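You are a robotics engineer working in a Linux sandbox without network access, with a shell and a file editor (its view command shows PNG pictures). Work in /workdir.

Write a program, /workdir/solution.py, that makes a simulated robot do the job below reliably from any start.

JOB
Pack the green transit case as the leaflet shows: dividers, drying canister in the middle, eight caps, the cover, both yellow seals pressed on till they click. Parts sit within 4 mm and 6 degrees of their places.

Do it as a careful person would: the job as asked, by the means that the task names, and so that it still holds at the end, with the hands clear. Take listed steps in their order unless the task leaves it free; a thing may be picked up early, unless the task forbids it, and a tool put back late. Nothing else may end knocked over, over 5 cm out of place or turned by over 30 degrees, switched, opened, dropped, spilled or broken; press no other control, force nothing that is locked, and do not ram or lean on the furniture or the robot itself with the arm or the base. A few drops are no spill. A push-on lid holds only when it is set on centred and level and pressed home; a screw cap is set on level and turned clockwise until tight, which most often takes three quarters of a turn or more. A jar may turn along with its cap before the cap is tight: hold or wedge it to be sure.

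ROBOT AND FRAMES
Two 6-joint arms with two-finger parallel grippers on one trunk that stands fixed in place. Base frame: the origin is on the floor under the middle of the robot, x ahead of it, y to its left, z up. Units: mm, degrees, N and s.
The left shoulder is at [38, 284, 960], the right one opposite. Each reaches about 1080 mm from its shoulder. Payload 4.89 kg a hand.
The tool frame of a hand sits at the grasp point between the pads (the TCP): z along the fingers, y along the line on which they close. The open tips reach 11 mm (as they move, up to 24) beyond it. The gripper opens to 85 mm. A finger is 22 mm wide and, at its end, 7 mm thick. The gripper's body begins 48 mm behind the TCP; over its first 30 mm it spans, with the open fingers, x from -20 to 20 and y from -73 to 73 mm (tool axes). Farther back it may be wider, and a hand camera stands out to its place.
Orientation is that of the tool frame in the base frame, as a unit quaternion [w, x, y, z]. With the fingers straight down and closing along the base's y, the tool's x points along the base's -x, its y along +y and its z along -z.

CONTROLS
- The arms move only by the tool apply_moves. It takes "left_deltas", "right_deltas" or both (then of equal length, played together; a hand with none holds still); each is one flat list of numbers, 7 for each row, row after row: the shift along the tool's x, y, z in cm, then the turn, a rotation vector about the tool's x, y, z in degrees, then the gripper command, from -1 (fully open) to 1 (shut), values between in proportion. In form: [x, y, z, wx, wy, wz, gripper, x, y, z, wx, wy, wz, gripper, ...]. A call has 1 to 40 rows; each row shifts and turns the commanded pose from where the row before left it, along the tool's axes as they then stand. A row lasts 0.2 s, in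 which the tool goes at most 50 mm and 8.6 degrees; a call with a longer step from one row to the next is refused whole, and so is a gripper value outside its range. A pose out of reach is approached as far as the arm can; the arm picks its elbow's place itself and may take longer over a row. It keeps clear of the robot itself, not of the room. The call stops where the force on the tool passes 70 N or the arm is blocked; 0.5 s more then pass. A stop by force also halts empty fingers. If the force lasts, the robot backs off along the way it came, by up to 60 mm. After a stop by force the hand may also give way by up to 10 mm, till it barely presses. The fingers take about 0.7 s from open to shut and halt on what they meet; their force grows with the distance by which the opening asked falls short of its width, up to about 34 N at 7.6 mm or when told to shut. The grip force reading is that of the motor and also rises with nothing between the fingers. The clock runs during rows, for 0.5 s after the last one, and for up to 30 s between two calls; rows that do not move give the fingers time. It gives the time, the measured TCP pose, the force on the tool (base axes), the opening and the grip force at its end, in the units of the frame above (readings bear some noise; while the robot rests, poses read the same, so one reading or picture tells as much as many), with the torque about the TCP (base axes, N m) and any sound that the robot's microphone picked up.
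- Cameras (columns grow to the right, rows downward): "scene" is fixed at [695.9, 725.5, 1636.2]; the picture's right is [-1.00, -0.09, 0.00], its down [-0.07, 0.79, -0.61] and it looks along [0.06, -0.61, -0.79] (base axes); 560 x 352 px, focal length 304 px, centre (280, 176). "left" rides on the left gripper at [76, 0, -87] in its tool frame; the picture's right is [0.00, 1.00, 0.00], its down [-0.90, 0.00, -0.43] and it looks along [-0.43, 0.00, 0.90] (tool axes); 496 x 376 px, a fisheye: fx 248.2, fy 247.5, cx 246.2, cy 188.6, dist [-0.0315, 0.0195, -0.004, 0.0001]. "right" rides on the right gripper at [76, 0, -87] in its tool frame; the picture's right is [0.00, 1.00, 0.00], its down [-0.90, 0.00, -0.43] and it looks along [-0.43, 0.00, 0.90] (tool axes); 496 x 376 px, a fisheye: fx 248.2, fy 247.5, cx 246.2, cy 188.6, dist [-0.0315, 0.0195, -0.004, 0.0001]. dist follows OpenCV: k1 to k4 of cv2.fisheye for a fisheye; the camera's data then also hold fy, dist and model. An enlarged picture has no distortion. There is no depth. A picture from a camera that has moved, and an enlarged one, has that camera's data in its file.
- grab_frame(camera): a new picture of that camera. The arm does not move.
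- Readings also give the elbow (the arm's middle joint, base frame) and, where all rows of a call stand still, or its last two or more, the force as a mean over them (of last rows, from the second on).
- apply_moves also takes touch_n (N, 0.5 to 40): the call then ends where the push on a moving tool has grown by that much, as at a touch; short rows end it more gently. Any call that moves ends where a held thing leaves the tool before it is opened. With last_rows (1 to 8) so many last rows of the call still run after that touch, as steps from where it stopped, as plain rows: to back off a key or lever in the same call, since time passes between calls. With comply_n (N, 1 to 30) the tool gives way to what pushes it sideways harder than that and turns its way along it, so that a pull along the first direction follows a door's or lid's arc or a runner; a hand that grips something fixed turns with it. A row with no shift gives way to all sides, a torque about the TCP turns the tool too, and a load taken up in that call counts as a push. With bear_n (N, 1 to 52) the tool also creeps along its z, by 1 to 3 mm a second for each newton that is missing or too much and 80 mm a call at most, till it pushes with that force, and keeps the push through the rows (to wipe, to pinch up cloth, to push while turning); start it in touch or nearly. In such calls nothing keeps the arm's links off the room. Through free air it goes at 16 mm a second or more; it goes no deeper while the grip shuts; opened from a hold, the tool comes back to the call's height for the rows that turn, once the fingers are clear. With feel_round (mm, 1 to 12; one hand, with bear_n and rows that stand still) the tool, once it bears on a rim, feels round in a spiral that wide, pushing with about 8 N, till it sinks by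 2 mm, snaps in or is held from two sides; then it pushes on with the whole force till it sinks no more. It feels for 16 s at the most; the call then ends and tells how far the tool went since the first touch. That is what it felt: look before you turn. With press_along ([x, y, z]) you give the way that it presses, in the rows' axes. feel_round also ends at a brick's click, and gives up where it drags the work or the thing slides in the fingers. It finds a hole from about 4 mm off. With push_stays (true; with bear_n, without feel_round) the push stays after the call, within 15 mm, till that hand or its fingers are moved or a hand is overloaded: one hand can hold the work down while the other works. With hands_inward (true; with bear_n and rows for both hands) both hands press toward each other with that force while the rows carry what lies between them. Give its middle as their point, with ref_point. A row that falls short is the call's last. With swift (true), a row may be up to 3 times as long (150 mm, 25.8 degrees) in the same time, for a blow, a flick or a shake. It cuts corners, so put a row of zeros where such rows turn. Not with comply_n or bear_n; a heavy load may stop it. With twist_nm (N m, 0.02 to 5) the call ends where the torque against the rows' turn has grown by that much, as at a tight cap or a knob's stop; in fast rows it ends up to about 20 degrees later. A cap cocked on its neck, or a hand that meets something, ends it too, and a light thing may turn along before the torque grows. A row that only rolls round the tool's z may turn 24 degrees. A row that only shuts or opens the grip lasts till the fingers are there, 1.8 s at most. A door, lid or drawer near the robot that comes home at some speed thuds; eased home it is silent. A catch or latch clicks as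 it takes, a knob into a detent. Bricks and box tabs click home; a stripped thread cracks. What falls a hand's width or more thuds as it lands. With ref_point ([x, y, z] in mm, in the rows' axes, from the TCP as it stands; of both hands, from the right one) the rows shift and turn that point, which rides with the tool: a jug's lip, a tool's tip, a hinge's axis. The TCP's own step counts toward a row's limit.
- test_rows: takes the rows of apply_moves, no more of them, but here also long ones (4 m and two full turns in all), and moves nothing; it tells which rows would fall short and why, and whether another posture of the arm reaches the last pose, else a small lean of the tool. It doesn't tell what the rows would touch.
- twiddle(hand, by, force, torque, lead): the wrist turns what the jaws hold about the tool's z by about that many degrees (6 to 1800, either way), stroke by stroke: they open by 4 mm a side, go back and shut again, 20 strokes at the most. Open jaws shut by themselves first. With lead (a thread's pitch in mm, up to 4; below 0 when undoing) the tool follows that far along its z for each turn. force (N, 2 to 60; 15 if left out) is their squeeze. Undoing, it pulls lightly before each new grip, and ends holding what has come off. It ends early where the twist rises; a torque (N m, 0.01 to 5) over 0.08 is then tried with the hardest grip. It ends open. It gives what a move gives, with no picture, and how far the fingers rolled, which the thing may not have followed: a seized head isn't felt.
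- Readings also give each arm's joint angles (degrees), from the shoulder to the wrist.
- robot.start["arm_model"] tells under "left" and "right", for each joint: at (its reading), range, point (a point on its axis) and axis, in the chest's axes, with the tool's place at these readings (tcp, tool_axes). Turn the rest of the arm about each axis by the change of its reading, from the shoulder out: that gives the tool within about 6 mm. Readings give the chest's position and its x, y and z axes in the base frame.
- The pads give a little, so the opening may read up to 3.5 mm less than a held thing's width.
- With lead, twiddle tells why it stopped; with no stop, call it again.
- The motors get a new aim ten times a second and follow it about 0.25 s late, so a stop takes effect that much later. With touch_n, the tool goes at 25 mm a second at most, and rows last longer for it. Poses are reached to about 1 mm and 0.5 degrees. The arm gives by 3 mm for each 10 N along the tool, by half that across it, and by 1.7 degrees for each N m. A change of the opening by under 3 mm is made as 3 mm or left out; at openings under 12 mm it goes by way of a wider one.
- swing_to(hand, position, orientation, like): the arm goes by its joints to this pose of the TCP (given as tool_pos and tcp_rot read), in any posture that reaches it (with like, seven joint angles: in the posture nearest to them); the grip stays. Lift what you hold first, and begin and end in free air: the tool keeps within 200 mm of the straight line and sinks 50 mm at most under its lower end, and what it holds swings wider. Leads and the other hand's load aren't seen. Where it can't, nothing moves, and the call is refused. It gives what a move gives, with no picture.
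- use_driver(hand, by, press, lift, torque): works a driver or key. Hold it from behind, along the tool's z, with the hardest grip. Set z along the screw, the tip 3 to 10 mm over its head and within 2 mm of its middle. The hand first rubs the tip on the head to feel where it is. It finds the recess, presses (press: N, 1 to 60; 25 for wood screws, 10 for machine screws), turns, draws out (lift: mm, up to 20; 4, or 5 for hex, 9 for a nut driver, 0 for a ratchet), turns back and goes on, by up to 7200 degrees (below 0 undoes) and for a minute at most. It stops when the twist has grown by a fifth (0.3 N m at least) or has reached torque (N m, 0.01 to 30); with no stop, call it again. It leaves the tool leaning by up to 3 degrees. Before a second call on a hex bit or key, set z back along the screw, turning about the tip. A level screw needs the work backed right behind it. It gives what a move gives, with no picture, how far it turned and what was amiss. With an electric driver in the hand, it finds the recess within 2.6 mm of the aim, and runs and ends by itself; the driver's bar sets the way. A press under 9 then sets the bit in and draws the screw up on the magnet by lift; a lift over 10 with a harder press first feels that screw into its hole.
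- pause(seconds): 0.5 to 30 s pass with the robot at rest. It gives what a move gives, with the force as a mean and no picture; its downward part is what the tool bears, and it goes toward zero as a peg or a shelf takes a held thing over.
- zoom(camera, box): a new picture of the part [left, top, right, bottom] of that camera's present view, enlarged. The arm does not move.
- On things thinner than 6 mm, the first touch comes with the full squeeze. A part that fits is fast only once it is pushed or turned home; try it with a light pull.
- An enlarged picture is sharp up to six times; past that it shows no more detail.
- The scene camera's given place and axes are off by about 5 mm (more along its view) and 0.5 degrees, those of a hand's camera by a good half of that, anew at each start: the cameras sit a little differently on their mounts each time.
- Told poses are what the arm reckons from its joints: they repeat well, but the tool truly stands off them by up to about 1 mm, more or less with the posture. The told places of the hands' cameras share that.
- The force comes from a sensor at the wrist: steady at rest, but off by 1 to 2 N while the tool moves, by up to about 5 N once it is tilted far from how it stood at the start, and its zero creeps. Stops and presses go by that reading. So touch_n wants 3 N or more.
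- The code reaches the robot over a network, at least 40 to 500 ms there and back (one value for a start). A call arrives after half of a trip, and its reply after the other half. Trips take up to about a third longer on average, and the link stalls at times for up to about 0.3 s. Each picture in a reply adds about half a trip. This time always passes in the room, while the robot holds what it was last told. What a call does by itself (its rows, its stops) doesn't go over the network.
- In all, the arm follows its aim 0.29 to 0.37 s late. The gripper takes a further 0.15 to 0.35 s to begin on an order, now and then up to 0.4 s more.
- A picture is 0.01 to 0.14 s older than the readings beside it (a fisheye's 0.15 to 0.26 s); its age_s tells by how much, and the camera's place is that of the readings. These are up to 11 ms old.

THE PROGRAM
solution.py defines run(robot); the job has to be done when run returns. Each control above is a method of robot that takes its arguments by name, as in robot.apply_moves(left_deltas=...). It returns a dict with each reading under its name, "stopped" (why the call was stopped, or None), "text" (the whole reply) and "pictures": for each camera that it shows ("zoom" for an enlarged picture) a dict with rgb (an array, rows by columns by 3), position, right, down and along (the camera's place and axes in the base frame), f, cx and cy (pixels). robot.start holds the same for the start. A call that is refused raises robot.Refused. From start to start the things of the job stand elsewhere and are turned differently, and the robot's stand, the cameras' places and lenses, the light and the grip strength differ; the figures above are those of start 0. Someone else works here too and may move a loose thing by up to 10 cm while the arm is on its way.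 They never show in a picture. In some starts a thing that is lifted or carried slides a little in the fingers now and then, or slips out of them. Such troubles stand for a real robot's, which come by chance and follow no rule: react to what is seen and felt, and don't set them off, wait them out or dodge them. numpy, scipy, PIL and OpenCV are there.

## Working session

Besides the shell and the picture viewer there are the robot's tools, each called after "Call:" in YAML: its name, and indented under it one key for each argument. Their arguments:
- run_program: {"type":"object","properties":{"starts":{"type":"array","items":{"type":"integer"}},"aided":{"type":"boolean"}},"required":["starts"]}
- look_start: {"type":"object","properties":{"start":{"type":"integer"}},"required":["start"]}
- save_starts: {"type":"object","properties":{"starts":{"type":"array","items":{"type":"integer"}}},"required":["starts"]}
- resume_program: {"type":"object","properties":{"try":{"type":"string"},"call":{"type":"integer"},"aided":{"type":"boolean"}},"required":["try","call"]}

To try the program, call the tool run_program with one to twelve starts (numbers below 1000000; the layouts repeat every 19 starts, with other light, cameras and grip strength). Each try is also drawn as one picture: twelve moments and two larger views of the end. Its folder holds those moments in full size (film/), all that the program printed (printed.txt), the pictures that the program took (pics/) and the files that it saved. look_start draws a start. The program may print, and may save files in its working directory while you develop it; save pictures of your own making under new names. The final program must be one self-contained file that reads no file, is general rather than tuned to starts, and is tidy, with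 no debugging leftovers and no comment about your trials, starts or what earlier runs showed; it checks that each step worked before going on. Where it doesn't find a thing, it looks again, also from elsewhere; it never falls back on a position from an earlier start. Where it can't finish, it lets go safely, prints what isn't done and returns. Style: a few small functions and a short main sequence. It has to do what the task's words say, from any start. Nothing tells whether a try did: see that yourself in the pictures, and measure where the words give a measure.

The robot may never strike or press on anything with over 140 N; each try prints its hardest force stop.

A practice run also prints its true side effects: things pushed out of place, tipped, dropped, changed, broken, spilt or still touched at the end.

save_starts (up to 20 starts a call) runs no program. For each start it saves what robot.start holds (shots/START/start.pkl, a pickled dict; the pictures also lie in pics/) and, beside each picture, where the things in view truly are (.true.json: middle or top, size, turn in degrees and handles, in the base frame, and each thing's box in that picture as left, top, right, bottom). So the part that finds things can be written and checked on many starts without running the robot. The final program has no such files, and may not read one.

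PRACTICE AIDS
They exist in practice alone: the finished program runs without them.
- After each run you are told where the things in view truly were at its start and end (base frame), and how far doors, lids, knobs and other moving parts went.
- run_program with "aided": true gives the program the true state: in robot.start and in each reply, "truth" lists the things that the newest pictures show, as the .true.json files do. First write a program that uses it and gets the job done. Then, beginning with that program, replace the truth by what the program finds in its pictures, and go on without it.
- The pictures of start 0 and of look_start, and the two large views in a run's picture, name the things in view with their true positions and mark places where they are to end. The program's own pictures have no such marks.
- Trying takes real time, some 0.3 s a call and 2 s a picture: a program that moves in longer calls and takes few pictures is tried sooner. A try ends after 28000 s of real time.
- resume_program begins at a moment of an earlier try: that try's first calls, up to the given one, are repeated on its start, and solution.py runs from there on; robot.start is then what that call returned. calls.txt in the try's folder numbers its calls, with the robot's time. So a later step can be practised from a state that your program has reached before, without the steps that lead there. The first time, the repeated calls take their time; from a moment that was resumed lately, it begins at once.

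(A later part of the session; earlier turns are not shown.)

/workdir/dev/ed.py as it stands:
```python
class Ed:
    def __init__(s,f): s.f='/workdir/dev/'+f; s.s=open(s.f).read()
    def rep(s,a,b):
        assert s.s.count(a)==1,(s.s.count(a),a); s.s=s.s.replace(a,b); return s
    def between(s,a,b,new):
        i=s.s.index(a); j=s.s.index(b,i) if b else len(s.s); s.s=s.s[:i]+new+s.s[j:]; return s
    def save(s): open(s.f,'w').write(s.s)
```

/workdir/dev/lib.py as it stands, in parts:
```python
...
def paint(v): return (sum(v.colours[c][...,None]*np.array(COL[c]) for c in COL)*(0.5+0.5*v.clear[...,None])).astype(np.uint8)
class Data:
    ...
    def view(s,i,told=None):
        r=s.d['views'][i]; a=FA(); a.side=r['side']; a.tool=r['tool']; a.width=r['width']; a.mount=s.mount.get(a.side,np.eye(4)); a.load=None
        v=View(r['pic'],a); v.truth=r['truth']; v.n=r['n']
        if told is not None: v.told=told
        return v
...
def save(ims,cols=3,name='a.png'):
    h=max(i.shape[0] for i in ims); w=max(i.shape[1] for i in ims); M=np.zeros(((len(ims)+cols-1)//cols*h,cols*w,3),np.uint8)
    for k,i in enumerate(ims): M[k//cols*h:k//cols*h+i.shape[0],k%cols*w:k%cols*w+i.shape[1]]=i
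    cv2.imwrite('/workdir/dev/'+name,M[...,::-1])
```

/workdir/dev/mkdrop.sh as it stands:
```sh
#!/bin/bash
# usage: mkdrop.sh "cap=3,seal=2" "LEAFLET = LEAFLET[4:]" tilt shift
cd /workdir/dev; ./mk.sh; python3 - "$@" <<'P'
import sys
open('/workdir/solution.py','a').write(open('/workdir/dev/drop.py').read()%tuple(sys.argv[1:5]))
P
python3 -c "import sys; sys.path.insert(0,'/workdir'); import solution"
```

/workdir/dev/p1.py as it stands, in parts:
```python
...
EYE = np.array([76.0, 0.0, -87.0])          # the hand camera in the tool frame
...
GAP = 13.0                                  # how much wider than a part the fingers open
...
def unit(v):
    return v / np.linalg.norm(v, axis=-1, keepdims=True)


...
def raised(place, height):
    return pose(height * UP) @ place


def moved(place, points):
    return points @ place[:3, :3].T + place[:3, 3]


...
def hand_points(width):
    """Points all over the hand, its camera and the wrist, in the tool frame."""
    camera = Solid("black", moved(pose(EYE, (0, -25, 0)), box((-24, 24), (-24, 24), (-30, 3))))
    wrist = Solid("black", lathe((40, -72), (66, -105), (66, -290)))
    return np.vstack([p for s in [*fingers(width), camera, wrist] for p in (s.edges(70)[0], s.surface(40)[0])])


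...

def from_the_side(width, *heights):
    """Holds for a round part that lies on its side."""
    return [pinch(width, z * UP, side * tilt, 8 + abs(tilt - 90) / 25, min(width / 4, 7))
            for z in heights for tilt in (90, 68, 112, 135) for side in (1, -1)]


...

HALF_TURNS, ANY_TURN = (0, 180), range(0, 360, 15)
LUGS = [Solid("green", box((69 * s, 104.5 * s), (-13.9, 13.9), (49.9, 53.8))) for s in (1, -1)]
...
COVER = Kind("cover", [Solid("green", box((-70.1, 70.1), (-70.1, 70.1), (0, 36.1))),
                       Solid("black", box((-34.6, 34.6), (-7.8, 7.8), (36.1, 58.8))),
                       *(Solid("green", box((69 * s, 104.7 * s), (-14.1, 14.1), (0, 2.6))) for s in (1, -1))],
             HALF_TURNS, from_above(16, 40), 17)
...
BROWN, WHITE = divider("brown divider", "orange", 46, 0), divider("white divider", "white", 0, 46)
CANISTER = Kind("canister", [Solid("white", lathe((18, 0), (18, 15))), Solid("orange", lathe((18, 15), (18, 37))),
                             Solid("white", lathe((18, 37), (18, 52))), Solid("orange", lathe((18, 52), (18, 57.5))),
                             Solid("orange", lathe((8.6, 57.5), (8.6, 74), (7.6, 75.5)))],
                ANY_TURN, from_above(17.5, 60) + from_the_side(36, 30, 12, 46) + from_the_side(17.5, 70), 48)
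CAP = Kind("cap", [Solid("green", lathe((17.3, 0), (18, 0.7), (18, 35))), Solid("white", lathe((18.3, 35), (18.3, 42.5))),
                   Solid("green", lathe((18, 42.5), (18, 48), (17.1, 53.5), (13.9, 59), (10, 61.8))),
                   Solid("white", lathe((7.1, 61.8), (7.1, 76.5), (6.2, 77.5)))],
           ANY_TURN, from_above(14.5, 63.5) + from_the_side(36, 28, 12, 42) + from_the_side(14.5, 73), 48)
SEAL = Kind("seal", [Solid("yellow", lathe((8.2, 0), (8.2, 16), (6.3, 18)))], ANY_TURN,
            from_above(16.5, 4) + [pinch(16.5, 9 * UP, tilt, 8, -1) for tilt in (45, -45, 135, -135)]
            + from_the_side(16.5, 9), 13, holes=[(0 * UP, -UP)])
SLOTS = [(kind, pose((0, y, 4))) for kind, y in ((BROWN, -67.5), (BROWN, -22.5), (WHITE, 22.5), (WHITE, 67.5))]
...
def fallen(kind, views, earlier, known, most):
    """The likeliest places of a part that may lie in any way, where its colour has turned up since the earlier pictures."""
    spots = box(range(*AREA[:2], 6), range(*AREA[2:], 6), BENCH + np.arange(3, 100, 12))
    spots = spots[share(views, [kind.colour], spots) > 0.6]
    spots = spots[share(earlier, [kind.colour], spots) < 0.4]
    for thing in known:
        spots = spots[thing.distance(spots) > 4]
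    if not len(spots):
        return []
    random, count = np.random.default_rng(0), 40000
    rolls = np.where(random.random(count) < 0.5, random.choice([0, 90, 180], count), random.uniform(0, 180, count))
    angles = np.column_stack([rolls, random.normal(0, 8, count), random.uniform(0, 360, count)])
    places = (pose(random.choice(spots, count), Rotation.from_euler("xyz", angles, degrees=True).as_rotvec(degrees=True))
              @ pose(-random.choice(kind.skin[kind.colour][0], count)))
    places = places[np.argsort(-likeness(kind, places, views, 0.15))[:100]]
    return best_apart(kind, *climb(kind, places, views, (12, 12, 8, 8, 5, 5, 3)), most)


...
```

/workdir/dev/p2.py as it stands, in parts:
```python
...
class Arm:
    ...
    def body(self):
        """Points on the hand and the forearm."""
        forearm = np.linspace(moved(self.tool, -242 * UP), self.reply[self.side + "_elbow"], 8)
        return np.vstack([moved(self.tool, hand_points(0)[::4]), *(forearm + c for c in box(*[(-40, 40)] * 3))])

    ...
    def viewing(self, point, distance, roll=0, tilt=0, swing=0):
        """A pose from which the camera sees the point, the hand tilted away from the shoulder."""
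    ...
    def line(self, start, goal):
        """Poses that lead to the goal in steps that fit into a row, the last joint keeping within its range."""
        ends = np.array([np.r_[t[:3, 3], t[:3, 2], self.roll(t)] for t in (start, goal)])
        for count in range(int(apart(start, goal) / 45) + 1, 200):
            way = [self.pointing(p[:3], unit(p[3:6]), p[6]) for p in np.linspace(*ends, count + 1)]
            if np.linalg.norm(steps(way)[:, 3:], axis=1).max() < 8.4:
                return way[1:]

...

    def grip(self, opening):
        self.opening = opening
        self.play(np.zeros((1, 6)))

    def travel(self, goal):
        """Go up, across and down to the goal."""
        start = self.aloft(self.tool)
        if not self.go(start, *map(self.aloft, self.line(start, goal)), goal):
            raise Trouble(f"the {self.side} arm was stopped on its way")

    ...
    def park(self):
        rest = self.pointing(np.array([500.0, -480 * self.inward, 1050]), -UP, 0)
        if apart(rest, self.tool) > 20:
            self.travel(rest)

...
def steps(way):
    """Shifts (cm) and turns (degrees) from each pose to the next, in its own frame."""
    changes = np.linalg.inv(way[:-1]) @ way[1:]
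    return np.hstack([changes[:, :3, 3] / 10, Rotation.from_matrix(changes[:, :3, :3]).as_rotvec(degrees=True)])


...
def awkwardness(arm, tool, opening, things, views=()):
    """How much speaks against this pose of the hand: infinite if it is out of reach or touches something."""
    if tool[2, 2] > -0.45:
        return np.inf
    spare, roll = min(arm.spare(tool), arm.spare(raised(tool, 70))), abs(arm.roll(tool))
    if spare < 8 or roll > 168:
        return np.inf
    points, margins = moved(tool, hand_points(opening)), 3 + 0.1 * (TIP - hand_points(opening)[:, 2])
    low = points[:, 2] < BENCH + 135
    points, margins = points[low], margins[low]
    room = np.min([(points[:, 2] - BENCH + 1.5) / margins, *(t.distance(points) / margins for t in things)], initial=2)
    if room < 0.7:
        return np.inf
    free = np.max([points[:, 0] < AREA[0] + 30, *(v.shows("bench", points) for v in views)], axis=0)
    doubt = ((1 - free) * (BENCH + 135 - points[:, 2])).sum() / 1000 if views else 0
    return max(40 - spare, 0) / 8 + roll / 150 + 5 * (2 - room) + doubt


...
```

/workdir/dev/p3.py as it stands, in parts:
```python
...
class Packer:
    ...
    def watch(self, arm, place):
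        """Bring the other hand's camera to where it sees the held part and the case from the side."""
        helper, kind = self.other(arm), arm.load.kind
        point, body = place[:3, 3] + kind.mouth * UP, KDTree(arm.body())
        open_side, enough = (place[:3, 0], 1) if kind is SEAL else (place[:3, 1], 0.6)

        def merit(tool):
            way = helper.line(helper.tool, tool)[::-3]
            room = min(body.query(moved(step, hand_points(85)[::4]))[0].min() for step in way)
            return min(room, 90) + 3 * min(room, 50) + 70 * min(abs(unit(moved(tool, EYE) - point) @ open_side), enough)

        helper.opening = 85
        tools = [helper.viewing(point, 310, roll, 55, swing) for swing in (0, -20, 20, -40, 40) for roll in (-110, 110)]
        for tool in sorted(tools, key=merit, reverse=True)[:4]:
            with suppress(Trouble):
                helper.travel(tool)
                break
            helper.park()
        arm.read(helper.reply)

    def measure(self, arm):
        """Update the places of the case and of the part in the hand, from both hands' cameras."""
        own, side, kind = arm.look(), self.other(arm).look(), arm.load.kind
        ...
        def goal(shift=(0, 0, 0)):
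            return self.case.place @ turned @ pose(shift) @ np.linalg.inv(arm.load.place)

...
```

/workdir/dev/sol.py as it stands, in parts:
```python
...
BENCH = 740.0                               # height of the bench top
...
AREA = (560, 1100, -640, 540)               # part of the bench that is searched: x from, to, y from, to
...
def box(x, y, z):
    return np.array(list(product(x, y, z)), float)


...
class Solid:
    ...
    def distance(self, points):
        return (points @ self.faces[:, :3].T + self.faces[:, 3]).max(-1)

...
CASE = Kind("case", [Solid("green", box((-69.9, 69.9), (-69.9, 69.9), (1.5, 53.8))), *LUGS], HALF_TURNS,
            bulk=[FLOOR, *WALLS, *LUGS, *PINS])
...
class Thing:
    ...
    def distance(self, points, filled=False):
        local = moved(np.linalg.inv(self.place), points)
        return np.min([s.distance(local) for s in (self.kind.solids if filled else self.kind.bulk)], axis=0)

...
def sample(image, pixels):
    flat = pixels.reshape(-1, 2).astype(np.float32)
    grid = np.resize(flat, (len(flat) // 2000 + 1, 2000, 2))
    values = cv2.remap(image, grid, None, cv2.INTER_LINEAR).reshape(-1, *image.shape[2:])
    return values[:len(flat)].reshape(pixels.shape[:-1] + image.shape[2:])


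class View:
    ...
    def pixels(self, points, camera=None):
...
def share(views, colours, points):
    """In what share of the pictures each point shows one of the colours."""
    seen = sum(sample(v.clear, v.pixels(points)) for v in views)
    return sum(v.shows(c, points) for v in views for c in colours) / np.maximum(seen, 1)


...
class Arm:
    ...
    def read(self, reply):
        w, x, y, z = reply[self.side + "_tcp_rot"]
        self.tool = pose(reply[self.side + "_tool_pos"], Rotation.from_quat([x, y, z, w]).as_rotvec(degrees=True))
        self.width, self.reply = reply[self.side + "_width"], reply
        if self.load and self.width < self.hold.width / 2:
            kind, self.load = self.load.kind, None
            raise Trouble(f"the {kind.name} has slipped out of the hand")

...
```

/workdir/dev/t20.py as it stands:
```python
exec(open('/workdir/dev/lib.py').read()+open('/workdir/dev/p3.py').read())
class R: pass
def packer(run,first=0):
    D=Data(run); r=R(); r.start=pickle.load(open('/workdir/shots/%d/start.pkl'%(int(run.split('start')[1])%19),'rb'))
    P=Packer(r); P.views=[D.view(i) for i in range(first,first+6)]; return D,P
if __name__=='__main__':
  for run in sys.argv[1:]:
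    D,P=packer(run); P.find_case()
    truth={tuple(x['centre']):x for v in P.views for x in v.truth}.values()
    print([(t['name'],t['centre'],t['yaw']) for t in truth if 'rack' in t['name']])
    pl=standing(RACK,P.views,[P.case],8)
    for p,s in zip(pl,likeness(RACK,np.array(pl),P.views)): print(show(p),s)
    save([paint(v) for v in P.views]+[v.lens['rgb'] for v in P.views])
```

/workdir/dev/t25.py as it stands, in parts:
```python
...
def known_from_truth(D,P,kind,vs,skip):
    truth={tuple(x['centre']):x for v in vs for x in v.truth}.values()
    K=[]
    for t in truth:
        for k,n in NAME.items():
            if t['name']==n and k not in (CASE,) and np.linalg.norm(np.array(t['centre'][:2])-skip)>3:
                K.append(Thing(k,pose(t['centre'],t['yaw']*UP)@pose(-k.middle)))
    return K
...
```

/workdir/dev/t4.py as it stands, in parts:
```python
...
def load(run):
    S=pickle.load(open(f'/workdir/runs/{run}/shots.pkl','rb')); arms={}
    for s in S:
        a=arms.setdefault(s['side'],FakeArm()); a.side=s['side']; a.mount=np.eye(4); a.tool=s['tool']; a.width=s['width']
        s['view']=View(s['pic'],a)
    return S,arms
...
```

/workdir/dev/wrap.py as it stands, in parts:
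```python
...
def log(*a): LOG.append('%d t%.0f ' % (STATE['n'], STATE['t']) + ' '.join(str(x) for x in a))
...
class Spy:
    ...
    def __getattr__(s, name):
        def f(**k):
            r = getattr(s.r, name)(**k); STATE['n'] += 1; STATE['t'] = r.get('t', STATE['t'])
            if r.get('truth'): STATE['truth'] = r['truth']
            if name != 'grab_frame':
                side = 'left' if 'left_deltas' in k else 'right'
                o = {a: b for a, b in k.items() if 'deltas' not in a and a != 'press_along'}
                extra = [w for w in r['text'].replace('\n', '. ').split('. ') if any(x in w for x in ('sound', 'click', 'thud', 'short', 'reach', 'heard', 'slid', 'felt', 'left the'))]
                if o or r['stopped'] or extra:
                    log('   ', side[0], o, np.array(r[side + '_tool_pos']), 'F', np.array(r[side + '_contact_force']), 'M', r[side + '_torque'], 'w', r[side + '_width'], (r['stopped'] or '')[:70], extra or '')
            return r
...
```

```bash
cd /workdir/runs; grep -n -E "DROP|TROUBLE|SEARCH f|PUSH|LOWER" 013_start15/log.txt | cut -c1-150 | head -90
```

```text
28:42 t140 DROP canister lift 89 tilt [13.3 -5.2  0. ]
29:43 t141 TROUBLE forced drop
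36:67 t224 SEARCH found [ 709.5 -333.2  756.6   89.6   40.9  -43. ]err [ 0.9 -0.9 -1.2] yaw 137.0 tilt 90
65:76 t265 TROUBLE the left arm was stopped on its way
67:78 t273 TROUBLE the left arm was stopped on its way
69:80 t279 TROUBLE the left arm was stopped on its way
80:88 t292   LOWER gap 68.9
82:89 t304   PUSH gap 56.5
88:93 t308   LOWER gap 56.8
90:94 t309   PUSH gap 54.3
97:98 t314   LOWER gap 56.8
99:99 t327   PUSH gap 56.8
105:103 t330   LOWER gap 57.6
107:104 t343   PUSH gap 49.7
113:108 t346   LOWER gap 57.5
115:109 t359   PUSH gap 57.5
116:109 t359 TROUBLE the canister does not go into its place
133:127 t421 TROUBLE the left arm was stopped on its way
135:129 t427 TROUBLE the left arm was stopped on its way
137:131 t434 TROUBLE the left arm was stopped on its way
148:139 t448   LOWER gap 64.1
150:140 t461   PUSH gap 64.1
157:144 t463   LOWER gap 64.1
159:145 t476   PUSH gap 64.1
166:149 t479   LOWER gap 64.1
168:150 t492   PUSH gap 64.1
175:154 t494   LOWER gap 64.1
177:155 t507   PUSH gap 64.1
184:159 t510   LOWER gap 64.2
186:160 t523   PUSH gap 64.2
187:160 t523 TROUBLE the canister does not go into its place
204:178 t583 TROUBLE the left arm was stopped on its way
214:186 t602   LOWER gap 1.0
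223:197 t626 DROP cap lift 80 tilt [ 7.   8.7 -0. ]
224:198 t628 TROUBLE forced drop
231:222 t701 SEARCH found [ 742.5 -111.2  757.1   71.6  -12.1   -2.3]err [ 0.5 -0.9  0. ] yaw 161.0 tilt 71
259:231 t734 TROUBLE the left arm was stopped on its way
261:233 t740 TROUBLE the left arm was stopped on its way
263:235 t746 TROUBLE the left arm was stopped on its way
274:243 t760   LOWER gap 70.4
276:244 t773   PUSH gap 68.2
283:248 t775   LOWER gap 68.7
285:249 t788   PUSH gap 68.7
292:253 t791   LOWER gap 68.5
294:254 t803   PUSH gap 68.5
301:258 t806   LOWER gap 68.6
303:259 t819   PUSH gap 68.6
310:263 t821   LOWER gap 68.6
312:264 t834   PUSH gap 68.6
313:264 t834 TROUBLE the cap does not go into its place
329:282 t898 TROUBLE the left arm was stopped on its way
339:290 t917   LOWER gap 4.6
343:294 t929   LOWER gap 1.7
345:295 t930   PUSH gap 1.6
353:305 t953 DROP cap lift 75 tilt [ 1.3 -1.  -0. ]
354:306 t954 TROUBLE forced drop
371:348 t1080 SEARCH failed
401:363 t1112   LOWER gap 2.2
410:374 t1138 DROP cap lift 78 tilt [ 1.8 16.6 -0. ]
411:375 t1139 TROUBLE forced drop
418:399 t1221 SEARCH found [691.8 -70.1 759.   91.5  10.4 170.6]err [ 1.3 -0.9 -0. ] yaw -9.0 tilt 90
435:426 t1303 SEARCH failed
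460:435 t1344   LOWER gap 2.5
482:452 t1402   LOWER gap 0.7
500:470 t1441   LOWER gap 1.1
510:481 t1462 TROUBLE the cap has slipped out of the hand
517:505 t1532 SEARCH found [1019.6 -283.5  759.3   91.3   31.8  169. ]err [ 0.5 -0.6  0.5] yaw 169.0 tilt 90
534:532 t1611 SEARCH failed
557:541 t1646   LOWER gap 2.0
579:558 t1701   LOWER gap -0.0
597:576 t1736   LOWER gap 2.0
615:594 t1772   LOWER gap -0.5
617:596 t1776 TROUBLE there is no cap that a hand can take to its place
634:639 t1902 SEARCH failed
642:639 t1902 TROUBLE there is no cap that a hand can take to its place
659:680 t2016 SEARCH failed
667:680 t2016 TROUBLE there is no cap that a hand can take to its place
684:721 t2132 SEARCH failed
692:721 t2132 TROUBLE there is no cap that a hand can take to its place
709:762 t2250 SEARCH failed
717:762 t2250 TROUBLE there is no cap that a hand can take to its place
734:803 t2367 SEARCH failed
742:803 t2367 TROUBLE there is no cap that a hand can take to its place
```

```bash
cd /workdir/runs; sed -n '52,82p;200,214p' 013_start15/log.txt | grep -v stock | cut -c1-240; grep "SEARCH cap truth" 013_start15/log.txt | tail -1 | cut -c1-400; sed -n 354,371p 013_start15/log.txt | cut -c1-140
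```

```text
67 t224 PLAN canister [ 709.5 -333.2  756.6   89.6   40.9  -43. ] right tilt -58 w 17.5 roll -67 -116 to [894.  -31.4 746. ] cost 25.5
67 t224 PLAN canister [ 709.5 -333.2  756.6   89.6   40.9  -43. ] right tilt -58 w 17.5 roll -67 39 to [ 675. -135.  740.] cost 26.1
67 t224 PLAN canister [ 675. -135.  740.    0.    0.    0.] right tilt 15 w 17.5 roll 14 2 to [894.  -31.4 746. ] cost 2.9
67 t224 PLAN canister [ 709.5 -333.2  756.6   89.6   40.9  -43. ] right tilt -90 w 36 roll -55 7 to [ 727.8 -135.   758. ] cost 11.6
67 t224 PLAN canister [ 727.8 -135.   758.     0.   -90.     0. ] left tilt 35 w 17.5 roll 151 -5 to [894.  -31.4 746. ] cost 29.5
69 t245   fit#116 canister [27] q0.77 d [ 0.1  0.7 -0.3  0.2 -0.   0. ] yaw133.2 err [ 0.7 -0.3 -1.2] yaw 137.0 tilt 90
70 t251     r {'touch_n': 6} [ 642.1 -401.7  795.8] F [-0.4  0.5  0.3] M [-0.07, 0.0, -0.07] w 30.8  
71 t251   fit#117 canister [28] q0.77 d [ 0.  -0.  -0.9 -0.   0.  -0. ] yaw133.2 err [ 1.3  0.3 -1.2] yaw 137.0 tilt 90
72 t253     r {'touch_n': 6} [ 653.6 -391.4  771.6] F [-0.4  0.6  0.7] M [-0.08, 0.02, -0.09] w 30.8  
73 t253   fit#118 canister [29] q0.76 d [ 0.1  1.9 -1.1  0.1 -0.   0. ] yaw133.2 err [ 1.6  1.5 -1.2] yaw 137.0 tilt 90
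74 t255   grip 0 w 18.0 F [-0.5  0.4  0.8]
76 t265     l {} [629.6 145.6 965.9] F [0.  1.1 0.4] M [-0.14, 0.04, -0.09] w 85.2  ['left hand out of reach, approached as far as the arm can: row 16 (row 16: the arm would meet the other arm; short by 16.0 mm and 4.0 degrees)']
76 t265 TROUBLE the left arm was stopped on its way
78 t273     l {} [646.9 167.3 960.2] F [0.  0.9 0.3] M [-0.08, 0.03, -0.05] w 85.2  ['left hand out of reach, approached as far as the arm can: row 11 (row 11: the arm would meet the other arm; short by 26.0 mm and 5.0 degrees)']
78 t273 TROUBLE the left arm was stopped on its way
80 t279     l {} [621.9 180.2 977.1] F [0.5 1.1 0.2] M [-0.15, 0.1, -0.05] w 85.2  ['left hand out of reach, approached as far as the arm can: row 10 (row 10: the arm would meet the other arm; short by 22.0 mm and 3.0 degrees)']
80 t279 TROUBLE the left arm was stopped on its way
84 t288   fit#119 case [30] q0.76 d [-1.6 -0.9  0.   0.   0.   0.1] yaw104.7 err [ 1.2 -2.7  0. ] yaw 105.0 tilt 0
84 t288   fit#120 case [31] q0.92 d [ 2.   0.8 -1.  -0.1 -0.7 -0. ] yaw104.6 err [-1.2  0.   0. ] yaw 105.0 tilt 0
84 t288   fit#121 canister [30, 31] q0.86 d [ 0.7 -1.9  0.9 -0.8 -0.3  0.1] yaw134.5 err [ 1.3 -1.9  0.5] yaw -59.0 tilt 1
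84 t288   fit#122 case [30, 31] q0.91 d [-1.6 -0.9  0.   0.   0.   0.1] yaw104.7 err [ 1.2 -2.7  0. ] yaw 105.0 tilt 0
85 t290     r {} [885.9 -21.7 896.8] F [0.9 0.9 0.2] M [0.13, 0.09, -0.08] w 17.6  ['right hand out of reach, approached as far as the arm can: row 2 (row 2: the arm would meet the other arm; short by 10.0 mm and 0.0 degrees)']
87 t290   fit#123 case [32] q0.94 d [ 0.6 -0.9  0.   0.   0.  -0.5] yaw104.2 err [ 1.9 -1.9  0. ] yaw 105.0 tilt 0
87 t290   fit#124 case [33] q0.92 d [ 3.6  1.7 -1.1 -0.1 -0.7 -0.1] yaw104.6 err [-1.3  0.1  0. ] yaw 105.0 tilt 0
87 t290   fit#125 canister [32, 33] q0.85 d [ 0.3 -0.6  0.  -0.1 -0.1  0. ] yaw134.9 err [ 1.6 -1.   0.5] yaw -58.0 tilt 2
87 t290   fit#126 case [32, 33] q0.95 d [ 0.6 -0.9  0.   0.   0.  -0.5] yaw104.2 err [ 1.9 -1.9  0. ] yaw 105.0 tilt 0
88 t292     r {'touch_n': 4} [886.  -21.7 896.9] F [1.1 0.8 0.3] M [0.14, 0.11, -0.09] w 17.6  ['right hand out of reach, approached as far as the arm can: row 1 (row 1: the arm would meet the other arm; short by 11.0 mm and 1.0 degrees)']
88 t292   LOWER gap 68.9
89 t304     r {'bear_n': 12, 'feel_round': 4} [886.  -21.9 884.5] F [1.1 1.  0.1] M [0.08, 0.11, -0.07] w 17.6  ["right hand out of reach, approached as far as the arm can: row 1, 2, 3, 4, 5, 6, 7, 8, 9, 10, 11, 12, 13, 14, 15 (row 1: the a
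89 t304   PUSH gap 56.5
178 t583     l {} [621.7 182.5 978.8] F [ 0.4  1.6 -0.5] M [-0.2, 0.04, -0.1] w 85.2  ['left hand out of reach, approached as far as the arm can: row 10 (row 10: the arm would meet the other arm; short by 25.0 mm and 4.0 degrees)']
178 t583 TROUBLE the left arm was stopped on its way
182 t592   fit#185 case [66] q0.62 d [-1.8 -0.9  0.   0.   0.   0. ] yaw104.6 err [ 1.2 -2.4  0. ] yaw 105.0 tilt 0
182 t592   fit#186 case [67] q0.94 d [ 1.7  0.7 -1.  -0.  -0.8 -0.1] yaw104.5 err [-1.1  0.2  0. ] yaw 105.0 tilt 0
182 t592   fit#187 canister [66, 67] q0.73 d [-12.8   0.9  -0.6   0.5  11.    0. ] yaw135.1 err [ 1.4 -1.1  0.8] yaw -56.0 tilt 10
182 t592   fit#188 case [66, 67] q0.93 d [-1.7 -0.9  0.   0.   0.   0. ] yaw104.6 err [ 1.2 -2.4  0. ] yaw 105.0 tilt 0
185 t594   fit#189 case [68] q0.94 d [ 0.4 -0.5  0.   0.   0.  -0.2] yaw104.4 err [ 1.5 -1.9  0. ] yaw 105.0 tilt 0
185 t594   fit#190 case [69] q0.93 d [ 3.1  1.5 -1.3 -0.1 -0.7 -0.1] yaw104.6 err [-1.  -0.1  0. ] yaw 105.0 tilt 0
185 t594   fit#191 canister [68, 69] q0.74 d [ 0.8 -0.7  0.7 -0.3 -0.4  0. ] yaw134.4 err [ 1.1 -0.5  1.1] yaw -56.0 tilt 1
185 t594   fit#192 case [68, 69] q0.95 d [ 0.4 -0.5  0.   0.   0.  -0.2] yaw104.4 err [ 1.5 -1.9  0. ] yaw 105.0 tilt 0
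186 t602     r {'touch_n': 4} [888.  -25.7 832.4] F [0.9 0.6 3.1] M [-0.02, 0.07, -0.07] w 17.6  
186 t602   LOWER gap 1.0
776 t2276 SEARCH cap truth [([838.0, 0.0, 785.0], 180.0, 0), ([883.0, 14.0, 785.0], 157.0, 0), ([925.0, 25.0, 785.0], -75.0, 0), ([904.0, -75.0, 785.0], 38.0, 0), ([825.0, -260.0, 778.0], 155.0, 135), ([862.0, -86.0, 785.0], 170.0, 0), ([937.0, -20.0, 785.0], 110.0, 0), ([849.0, -41.0, 785.0], -180.0, 0)]
306 t954 TROUBLE forced drop
321 t985 SEARCH cap truth [([838.0, 0.0, 785.0], 180.0, 0), ([702.0, 41.0, 779.0], 173.0, 0), ([678.0, -26.0, 779.0], -50.0, 0), ([731.0, -4
330 t1030   fit#288 cap [117, 118, 119, 120] q0.21 d [ 1.  -0.6 -0.8  6.3  1.2 -4.2] yaw176.9 err [231.4 138.7 -16.4] yaw 180.0 tilt 0
330 t1030   fit#289 cap [117, 118, 119, 120] q0.20 d [-0.4 -2.5 -3.4  0.4  7.9  2.3] yaw165.4 err [232.2 134.2 -17. ] yaw 180.0 tilt 0
330 t1030   fit#290 cap [117, 118, 119, 120] q0.20 d [-10.   -7.2  -1.9   6.7  -0.9   0. ] yaw157.2 err [231.8 133.1 -14.7] yaw 180.0 tilt 0
330 t1030   fit#291 cap [117, 118, 119, 120] q0.20 d [-1.5 -2.9 -3.3  5.9  6.2  2.1] yaw162.0 err [232.2 134.  -16. ] yaw 180.0 tilt 0
330 t1030   fit#292 cap [117, 118, 119, 120] q0.20 d [-7.6 -3.6 -2.7  5.3  4.  -1. ] yaw159.5 err [231.7 132.8 -14.9] yaw 180.0 tilt 0
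339 t1054   fit#293 cap [121, 122, 123, 124] q0.22 d [2.  2.1 0.3 3.7 0.5 3.3] yaw165.8 err [232.1 133.8 -16.3] yaw 180.0 tilt 0
339 t1054   fit#294 cap [121, 122, 123, 124] q0.20 d [ -5.5  -6.1  -5.7 -10.3   4.2   0.1] yaw157.9 err [231.5 132.5 -16.2] yaw 180.0 tilt 0
339 t1054   fit#295 cap [121, 122, 123, 124] q0.19 d [-4.5 -3.7 -0.4  6.   2.7  1.5] yaw154.6 err [231.5 131.5 -14.3] yaw 180.0 tilt 0
339 t1054   fit#296 cap [121, 122, 123, 124] q0.17 d [ 2.2 -0.4 -8.1 -0.1  2.3  2.6] yaw149.7 err [236.5 131.3 -10.8] yaw 180.0 tilt 0
339 t1054   fit#297 cap [121, 122, 123, 124] q0.20 d [-1.6 -2.8 -4.2 -2.5  8.4 -0.9] yaw157.1 err [231.7 132.3 -16.2] yaw 180.0 tilt 0
348 t1080   fit#298 cap [125, 126, 127, 128] q0.18 d [-0.7  2.4 -2.9  0.5  2.3 -1. ] yaw-132.2 err [217.9 120.8 -13. ] yaw 180.0 tilt 0
348 t1080   fit#299 cap [125, 126, 127, 128] q0.21 d [ 10.4  -5.9   3.6   1.9 -12.5  -0.3] yaw-159.7 err [230.6 126.4 -15.7] yaw 180.0 tilt 
348 t1080   fit#300 cap [125, 126, 127, 128] q0.22 d [ 5.6 -6.1 -2.4 -7.1 -9.8  1.4] yaw-176.1 err [230.9 132.3 -14.7] yaw 180.0 tilt 0
348 t1080   fit#301 cap [125, 126, 127, 128] q0.15 d [-3.  -9.2  5.1 -7.9  4.7  0.9] yaw-143.2 err [215.  124.2  -8.6] yaw 180.0 tilt 0
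348 t1080   fit#302 cap [125, 126, 127, 128] q0.11 d [ 2.1 -3.4 -2.5  0.8  1.4  0.5] yaw-121.6 err [222.3 125.5 -12.3] yaw 180.0 tilt 0
348 t1080 SEARCH failed
```

```bash
cd /workdir/dev; cat > t29.py <<'E'
exec(open('/workdir/dev/lib.py').read())
D=Data(sys.argv[1]); first=int(sys.argv[2]); c=np.array(eval(sys.argv[3]),float); n=int(sys.argv[4]); ims=[]
for pt in (False,True):
  for i in range(first,first+n):
    v=D.view(i); p=v.pixels(c).round().astype(int); h=int(sys.argv[5]); s=240//(2*h)+1; o=p-h
    ims.append(cv2.warpAffine(paint(v) if pt else v.lens['rgb'],np.array([[s,0,-o[0]*s],[0,s,-o[1]*s]],float),(2*h*s,2*h*s),flags=cv2.INTER_CUBIC))
save(ims,n)
E
python3 t29.py 013_start15 111 "825,-260,778" 4 40; python3 t25.py 013_start15,111,CAP,825,-260
```

```text
013_start15,111,CAP,825,-260 5 5 t 3 1 1
    q0.26 [1071.  139.  773.] tilt 85.0 err 469.0
    q0.23 [1073.  133.  769.] tilt 101.0 err 464.5
    q0.23 [1090.   67.  781.] tilt 106.0 err 421.4
    q0.19 [1097.   84.  795.] tilt 72.0 err 438.2
```

View /workdir/dev/a.png

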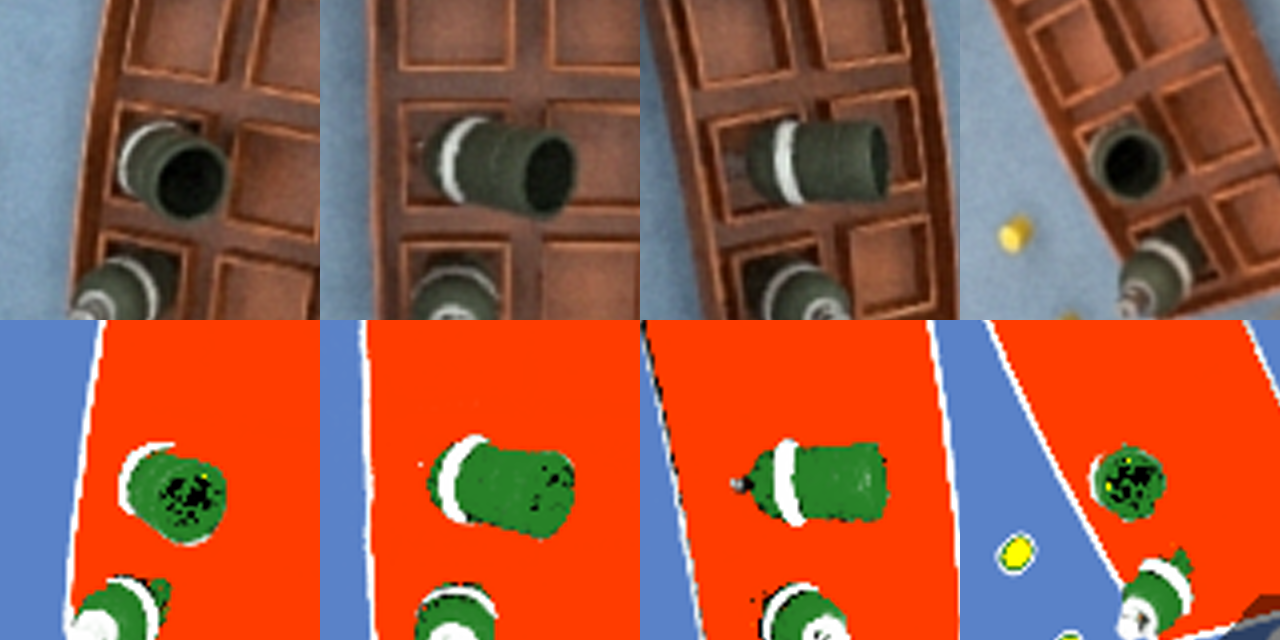

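```bash
cd /workdir/dev; cat > t30.py <<'E'
src=open('/workdir/dev/t25.py').read()
exec(src.split("for a in sys.argv")[0])
for a in sys.argv[1:]:
    run,first,kn,x,y=a.split(','); kind=globals()[kn]; D,P=packer(run,int(first)); skip=np.array([float(x),float(y)])
    fv=[D.view(i) for i in range(6)]; views=P.views
    case=Thing(CASE,[f for f in D.fits if f['kind']=='CASE' and len(f['views'])==7][-1]['end'])
    known=[case]+known_from_truth(D,P,kind,P.views,skip)
    spots = box(range(*AREA[:2], 6), range(*AREA[2:], 6), BENCH + np.arange(3, 100, 12))
    spots = spots[share(views, [kind.colour], spots) > 0.6]
    spots = spots[share(fv, [kind.colour], spots) < 0.4]
    for thing in known: spots = spots[thing.distance(spots) > 4]
    seen=sum(sample(v.clear, v.pixels(spots)) for v in views); sh=share(views, [kind.colour], spots)
    true=np.linalg.norm(spots[:,:2]-skip,axis=1)<45
    print(a,'true',true.sum(),np.bincount(seen[true].astype(int),minlength=7),np.percentile(sh[true],[50,90]),'false',(~true).sum(),np.bincount(seen[~true].astype(int),minlength=7),np.percentile(sh[~true],[50,90]))
    hits=seen*sh; print('    hits>2.5',(hits[true]>2.5).sum(),(hits[~true]>2.5).sum(),' >1.7',(hits[true]>1.7).sum(),(hits[~true]>1.7).sum())
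E
python3 t30.py 013_start15,111,CAP,825,-260 011_start15,73,CAP,732,-30 011_start33,94,CAP,728,-388 011_start32,101,CAP,833,-437; grep -E "fit#.*\[[0-9]+, [0-9]+, [0-9]+, [0-9]+\]" ../runs/013_start15/log.txt | awk '{print $1,$5,$6}' | uniq | tr '\n' ' '
```

```text
013_start15,111,CAP,825,-260 true 130 [  0   0   0   0   0 130   0] [0.74 0.93] false 13 [0 0 0 7 2 3 1] [0.63 0.65]
    hits>2.5 130 6  >1.7 130 13
011_start15,73,CAP,732,-30 true 63 [ 0  0  0  0  4 50  9] [0.68 0.87] false 10 [0 0 0 5 4 1 0] [0.63 0.7 ]
    hits>2.5 63 4  >1.7 63 10
011_start33,94,CAP,728,-388 true 165 [  0   0   0   0 164   1   0] [0.81 0.98] false 11 [0 0 0 4 4 3 0] [0.65 0.75]
    hits>2.5 160 7  >1.7 165 11
67 [23, 24, 222 [79, 80, 330 [117, 118, 339 [121, 122, 348 [125, 126, 399 [145, 146, 408 [149, 150, 417 [153, 154, 426 [157, 158, 505 [187, 188, 514 [191, 192, 523 [195, 196, 532 [199, 200, 621 [233, 234, 630 [237, 238, 639 [241, 242, 662 [251, 252, 671 [255, 256, 680 [259, 260, 703 [269, 270, 712 [273, 274, 721 [277, 278, 744 [287, 288, 753 [291, 292, 762 [295, 296, 785 [305, 306, 794 [309, 310, 803 [313, 314, Traceback (most recent call last):
  File "/workdir/dev/t30.py", line 14, in <module>
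    print(a,'true',true.sum(),np.bincount(seen[true].astype(int),minlength=7),np.percentile(sh[true],[50,90]),'false',(~true).sum(),np.bincount(seen[~true].astype(int),minlength=7),np.percentile(sh[~true],[50,90]))
                                                                              ~~~~~~~~~~~~~^^^^^^^^^^^^^^^^^^
    return _quantile_unchecked(
        a, q, axis, out, overwrite_input, method, keepdims, weights)
    return _ureduce(a,
                    func=_quantile_ureduce_func,
    ...<5 lines>...
                    overwrite_input=overwrite_input,
                    method=method)
    r = func(a, **kwargs)
    result = _quantile(arr,
                       quantiles=q,
    ...<2 lines>...
                       out=out,
                       weights=wgt)
    slices_having_nans = np.isnan(arr[-1, ...])
                                  ~~~^^^^^^^^^
IndexError: index -1 is out of bounds for axis 0 with size 0
```

```bash
cd /workdir/dev; python3 - <<'E'
from ed import Ed
e=Ed('p1.py')
e.rep('''        return []
    random, count''','''        return []
    crowd = KDTree(spots).query_ball_point(spots, 25, return_length=True)
    spots = spots[crowd > crowd.max() / 4]
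    random, count''')
e.save()
E
export OMP_NUM_THREADS=1
(python3 t25.py 013_start15,111,CAP,825,-260 013_start15,227,CAP,825,-260 013_start15,245,CAP,825,-260  > o1.txt &  python3 t25.py 011_start33,94,CAP,728,-388 013_start15,73,CAP,742,-140 013_start15,263,CAP,825,-260 > o2.txt; wait); cat o1.txt o2.txt
```

```text
013_start15,111,CAP,825,-260 5 5 t 3 1 1
    q0.74 [ 827. -261.  777.] tilt 134.0 err 2.2
    q0.40 [ 824. -248.  795.] tilt 138.0 err 12.4
    q0.24 [ 845. -254.  796.] tilt 81.0 err 20.8
    q0.18 [1081.  125.  787.] tilt 4.0 err 462.4
013_start15,227,CAP,825,-260 2 5 t 3 1 1
    q0.73 [ 827. -261.  777.] tilt 134.0 err 2.5
    q0.26 [ 823. -270.  802.] tilt 53.0 err 9.9
    q0.20 [1080.  124.  789.] tilt 5.0 err 461.5
    q0.15 [1084.  106.  782.] tilt 2.0 err 448.7
013_start15,245,CAP,825,-260 3 5 t 3 1 1
    q0.71 [ 827. -261.  777.] tilt 135.0 err 2.3
    q0.71 [ 827. -260.  778.] tilt 137.0 err 2.1
    q0.26 [1080.   83.  786.] tilt 6.0 err 427.5
    q0.21 [ 819. -279.  775.] tilt 73.0 err 20.2
011_start33,94,CAP,728,-388 2 5 t 3 1 1
    q0.84 [ 729. -388.  756.] tilt 92.0 err 0.6
    q0.26 [ 710. -398.  772.] tilt 167.0 err 20.6
    q0.23 [1086. -118.  787.] tilt 7.0 err 448.7
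    q0.18 [1099. -162.  775.] tilt 14.0 err 434.7
013_start15,73,CAP,742,-140 2 5 t 3 1 1
    q0.17 [1081.  125.  788.] tilt 5.0 err 430.4
    q0.17 [1081.   84.  783.] tilt 1.0 err 406.4
    q0.15 [1084.  108.  783.] tilt 1.0 err 422.4
    q0.11 [1094.  135.  775.] tilt 6.0 err 446.2
013_start15,263,CAP,825,-260 3 5 t 3 1 1
    q0.73 [ 827. -261.  777.] tilt 134.0 err 2.5
    q0.42 [ 824. -248.  795.] tilt 138.0 err 12.1
    q0.35 [ 817. -260.  812.] tilt 44.0 err 8.0
    q0.20 [1080.   82.  784.] tilt 4.0 err 427.0
```

```bash
cd /workdir; cat > solution.py <<'E'
def run(robot):
    for rows in ([0,0,5,0,0,0,-1], [0,55,0,0,0,0,-1], [0,25,0,0,0,0,-1,0,25,0,0,0,0,-1], [-90,0,0,0,0,0,-1]):
        r = robot.test_rows(right_deltas=rows)
        print({k: v for k, v in r.items() if k != 'pictures'})
E
```

```text
(no output)
```

Call:
run_program:
  starts: [0]
  aided: true

```text
start 0: the program ran to its end; ended at 1 s after 4 calls; force stops 0; side effects: none; picture: runs/014_start0/film.png
truly, at the start (base frame, mm): transit case middle [791.0, -23.0, 775.0], turned 77.0 degrees; brown divider middle [658.0, 175.0, 767.0], turned -90.0 degrees; brown divider middle [703.0, 175.0, 767.0], turned -90.0 degrees; white divider middle [748.0, 175.0, 767.0], turned -90.0 degrees; white divider middle [792.0, 175.0, 767.0], turned -90.0 degrees; white-banded cap middle [659.0, -20.0, 779.0], turned 171.0 degrees; white-banded cap middle [631.0, -134.0, 779.0], turned -77.0 degrees; white-banded cap middle [892.0, -448.0, 779.0], turned -19.0 degrees; white-banded cap middle [649.0, -472.0, 779.0], turned 95.0 degrees; white-banded cap middle [846.0, -362.0, 779.0], turned -23.0 degrees; white-banded cap middle [792.0, -272.0, 785.0], turned -90.0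 degrees; white-banded cap middle [1006.0, -311.0, 779.0], turned 44.0 degrees; white-banded cap middle [925.0, -245.0, 779.0], turned -126.0 degrees; drying canister middle [659.0, -357.0, 778.0], turned 6.0 degrees; transit case cover middle [735.0, 427.0, 770.0], turned 106.0 degrees; yellow seal middle [915.0, -134.0, 749.0], turned -173.0 degrees
truly, at the end (base frame, mm): transit case middle [791.0, -23.0, 775.0], turned 77.0 degrees; brown divider middle [658.0, 175.0, 767.0], turned -90.0 degrees; brown divider middle [703.0, 175.0, 767.0], turned -90.0 degrees; white divider middle [748.0, 175.0, 767.0], turned -90.0 degrees; white divider middle [792.0, 175.0, 767.0], turned -90.0 degrees; white-banded cap middle [659.0, -20.0, 779.0], turned 171.0 degrees; white-banded cap middle [631.0, -134.0, 779.0], turned -77.0 degrees; white-banded cap middle [892.0, -448.0, 779.0], turned -19.0 degrees; white-banded cap middle [649.0, -472.0, 779.0], turned 95.0 degrees; white-banded cap middle [846.0, -362.0, 779.0], turned -23.0 degrees; white-banded cap middle [792.0, -272.0, 785.0], turned -90.0 degrees; white-banded cap middle [1006.0, -311.0, 779.0], turned 44.0 degrees; white-banded cap middle [925.0, -245.0, 779.0], turned -126.0 degrees; drying canister middle [659.0, -357.0, 778.0], turned 6.0 degrees; transit case cover middle [735.0, 427.0, 770.0], turned 106.0 degrees; yellow seal middle [915.0, -134.0, 749.0], turned -173.0 degrees
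uld fall short': 'row 1 (row 1: joint 3 at its end (1 is at the shoulder); short by 531.0 mm and 0.0 degrees; no clear posture reaches the last pose from here)', 'truth': [{'name': 'transit case', 'centre': [791.0, -23.0, 775.0], 'size': [210.0, 141.0, 71.0], 'yaw': 77.0, 'tilt': 0, 'foot_top_z': [740.0, 811.0]}, {'name': 'brown divider', 'centre': [658.0, 175.0, 767.0], 'size': [131.0, 3.0, 46.0], 'yaw': -90.0, 'tilt': 0, 'foot_top_z': [744.0, 790.0]}, {'name': 'brown divider', 'centre': [703.0, 175.0, 767.0], 'size': [131.0, 3.0, 46.0], 'yaw': -90.0, 'tilt': 0, 'foot_top_z': [744.0, 790.0]}, {'name': 'white divider', 'centre': [748.0, 175.0, 767.0], 'size': [131.0, 3.0, 46.0], 'yaw': -90.0, 'tilt': 0, 'foot_top_z': [744.0, 790.0]}, {'name': 'white divider', 'centre': [792.0, 175.0, 767.0], 'size': [131.0, 3.0, 46.0], 'yaw': -90.0, 'tilt': 0, 'foot_top_z': [744.0, 790.0]}, {'name': 'white-banded cap', 'centre': [659.0, -20.0, 779.0], 'size': [37.0, 36.0, 78.0], 'yaw': 171.0, 'tilt': 0, 'foot_top_z': [740.0, 818.0]}, {'name': 'white-banded cap', 'centre': [631.0, -134.0, 779.0], 'size': [37.0, 36.0, 78.0], 'yaw': -77.0, 'tilt': 0, 'foot_top_z': [740.0, 818.0]}, {'name': 'white-banded cap', 'centre': [892.0, -448.0, 779.0], 'size': [37.0, 36.0, 78.0], 'yaw': -19.0, 'tilt': 0, 'foot_top_z': [740.0, 818.0]}, {'name': 'white-banded cap', 'centre': [649.0, -472.0, 779.0], 'size': [37.0, 36.0, 78.0], 'yaw': 95.0, 'tilt': 0, 'foot_top_z': [740.0, 818.0]}, {'name': 'white-banded cap', 'centre': [846.0, -362.0, 779.0], 'size': [37.0, 36.0, 78.0], 'yaw': -23.0, 'tilt': 0, 'foot_top_z': [740.0, 818.0]}, {'name': 'white-banded cap', 'centre': [792.0, -272.0, 785.0], 'size': [37.0, 36.0, 78.0], 'yaw': -90.0, 'tilt': 0, 'foot_top_z': [746.0, 824.0]}, {'name': 'white-banded cap', 'centre':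 [1006.0, -311.0, 779.0], 'size': [37.0, 36.0, 78.0], 'yaw': 44.0, 'tilt': 0, 'foot_top_z': [740.0, 818.0]}, {'name': 'white-banded cap', 'centre': [925.0, -245.0, 779.0], 'size': [37.0, 36.0, 78.0], 'yaw': -126.0, 'tilt': 0, 'foot_top_z': [740.0, 818.0]}, {'name': 'drying canister', 'centre': [659.0, -357.0, 778.0], 'size': [36.0, 36.0, 76.0], 'yaw': 6.0, 'tilt': 0, 'foot_top_z': [740.0, 816.0]}, {'name': 'transit case cover', 'centre': [735.0, 427.0, 770.0], 'size': [210.0, 141.0, 60.0], 'yaw': 106.0, 'tilt': 0, 'foot_top_z': [740.0, 800.0]}, {'name': 'yellow seal', 'centre': [915.0, -134.0, 749.0], 'size': [17.0, 17.0, 18.0], 'yaw': -173.0, 'tilt': 0, 'foot_top_z': [740.0, 758.0]}]}
```

```bash
cd /workdir/runs; sed "s/'truth'.*//" 014_start0/printed.txt | cut -c1-600
```

```text
{'stopped': None, 'text': 'every row is in reach', 'every row is in reach': '', 
{'stopped': None, 'text': 'right hand would fall short: row 1 (row 1: the arm would meet the other arm; short by 41.0 mm and 0.0 degrees; no clear posture reaches the last pose from here; it does with the tool turned by [15.0, 0.0, 0.0] degrees about the base axes)', 'right hand would fall short': 'row 1 (row 1: the arm would meet the other arm; short by 41.0 mm and 0.0 degrees; no clear posture reaches the last pose from here; it does with the tool turned by [15.0, 0.0, 0.0] degrees about the base axes)', 
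{'stopped': None, 'text': 'every row is in reach', 'every row is in reach': '', 
{'stopped': None, 'text': 'right hand would fall short: row 1 (row 1: joint 3 at its end (1 is at the shoulder); short by 531.0 mm and 0.0 degrees; no clear posture reaches the last pose from here)', 'right hand would fall short': 'row 1 (row 1: joint 3 at its end (1 is at the shoulder); short by 531.0 mm and 0.0 degrees; no clear posture reaches the last pose from here)', 
```

```bash
cd /workdir/dev; python3 - <<'E'
from ed import Ed
e=Ed('p1.py')
e.rep('''def from_the_side(width, *heights):''','''def from_the_side(width, heights, tilts=(90, 68)):''')
e.rep("for z in heights for tilt in (90, 68, 112, 135) for side","for z in heights for tilt in tilts for side")
e.rep("from_the_side(36, 30, 12, 46) + from_the_side(17.5, 70)","from_the_side(36, (30, 12, 46), ALL_ROUND) + from_the_side(17.5, (73,))")
e.rep("from_the_side(36, 28, 12, 42) + from_the_side(14.5, 73)","from_the_side(36, (28, 12, 42), ALL_ROUND) + from_the_side(14.5, (74,))")
e.rep("from_the_side(16.5, 9)","from_the_side(16.5, (9,))")
e.rep("HALF_TURNS, ANY_TURN = (0, 180), range(0, 360, 15)","HALF_TURNS, ANY_TURN, ALL_ROUND = (0, 180), range(0, 360, 15), (90, 68, 112, 135)")
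e.save()
e=Ed('p2.py')
e.rep('''    def grip(self, opening):''','''    def hindered(self, goal):
        """Whether the other arm is in the way of a straight move to the goal."""
        return "other arm" in self.robot.test_rows(**{self.side + "_deltas": [*steps([self.tool, goal])[0], 0]})["text"]

    def grip(self, opening):''')
e.rep('''    return max(40 - spare, 0) / 8 + roll / 150 + 5 * (2 - room) + doubt''','''    leaning_in = max(-arm.inward * tool[1, 2] - 0.15, 0)
    return max(40 - spare, 0) / 8 + roll / 150 + 5 * (2 - room) + 15 * leaning_in + doubt''')
e.save()
e=Ed('p3.py')
e.between('''        def merit(tool):''','''        arm.read(helper.reply)''','''        def merit(tool):
            way, sight = helper.line(helper.tool, tool)[::-3], moved(tool, EYE) - point
            room = min(body.query(moved(step, hand_points(85)[::4]))[0].min() for step in way)
            return (min(room, 90) + 3 * min(room, 50) + 70 * min(abs(unit(sight) @ open_side), enough)
                    - np.linalg.norm(sight) / 2)

        helper.opening = 85
        tools = [helper.viewing(point, distance, roll, 55, swing)
                 for distance, roll, swing in product((310, 400), (-110, 110), (0, -20, 20, -40, 40))]
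        for tool in sorted(tools, key=merit, reverse=True)[:12:2]:
            with suppress(Trouble):
                helper.travel(tool)
                if not arm.hindered(raised(place, -10) @ np.linalg.inv(arm.load.place)):
                    break
            helper.park()
''')
e.save()
Ed('wrap.py').rep("            if name != 'grab_frame':","            if name == 'test_rows' and 'short' in r['text']: log('TEST', r['text'][:100])\n            if name == 'apply_moves':").save()
E
python3 - <<'E'
exec(open('/workdir/dev/lib.py').read())
for k in (CAP,CANISTER,SEAL,COVER,BROWN):
    th=Thing(k,np.eye(4))
    print(k.name,[(round(np.degrees(np.arctan2(h.tool[0,2],-h.tool[2,2]))),h.width,round(float(th.distance(moved(h.tool,hand_points(h.width+GAP))).min()),1)) for h in k.holds if th.distance(moved(h.tool,hand_points(h.width+GAP))).min()<4])
E
./mkdrop.sh "brown=2,white=2" "LEAFLET = LEAFLET[:4]" 2 8
```

```text
cap [(90, 14.5, 3.2), (-90, 14.5, 3.2), (68, 14.5, 3.0), (-68, 14.5, 3.2)]
canister [(0, 17.5, 3.4), (8, 17.5, 3.4), (15, 17.5, 3.4), (-15, 17.5, 4.0), (22, 17.5, 3.3), (-22, 17.5, 3.9), (29, 17.5, 3.3), (-29, 17.5, 3.8), (35, 17.5, 3.2), (-35, 17.5, 3.8), (42, 17.5, 3.2), (-42, 17.5, 3.6), (-50, 17.5, 3.5), (-58, 17.5, 3.3)]
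seal []
cover []
brown divider []
984 sol.py
```

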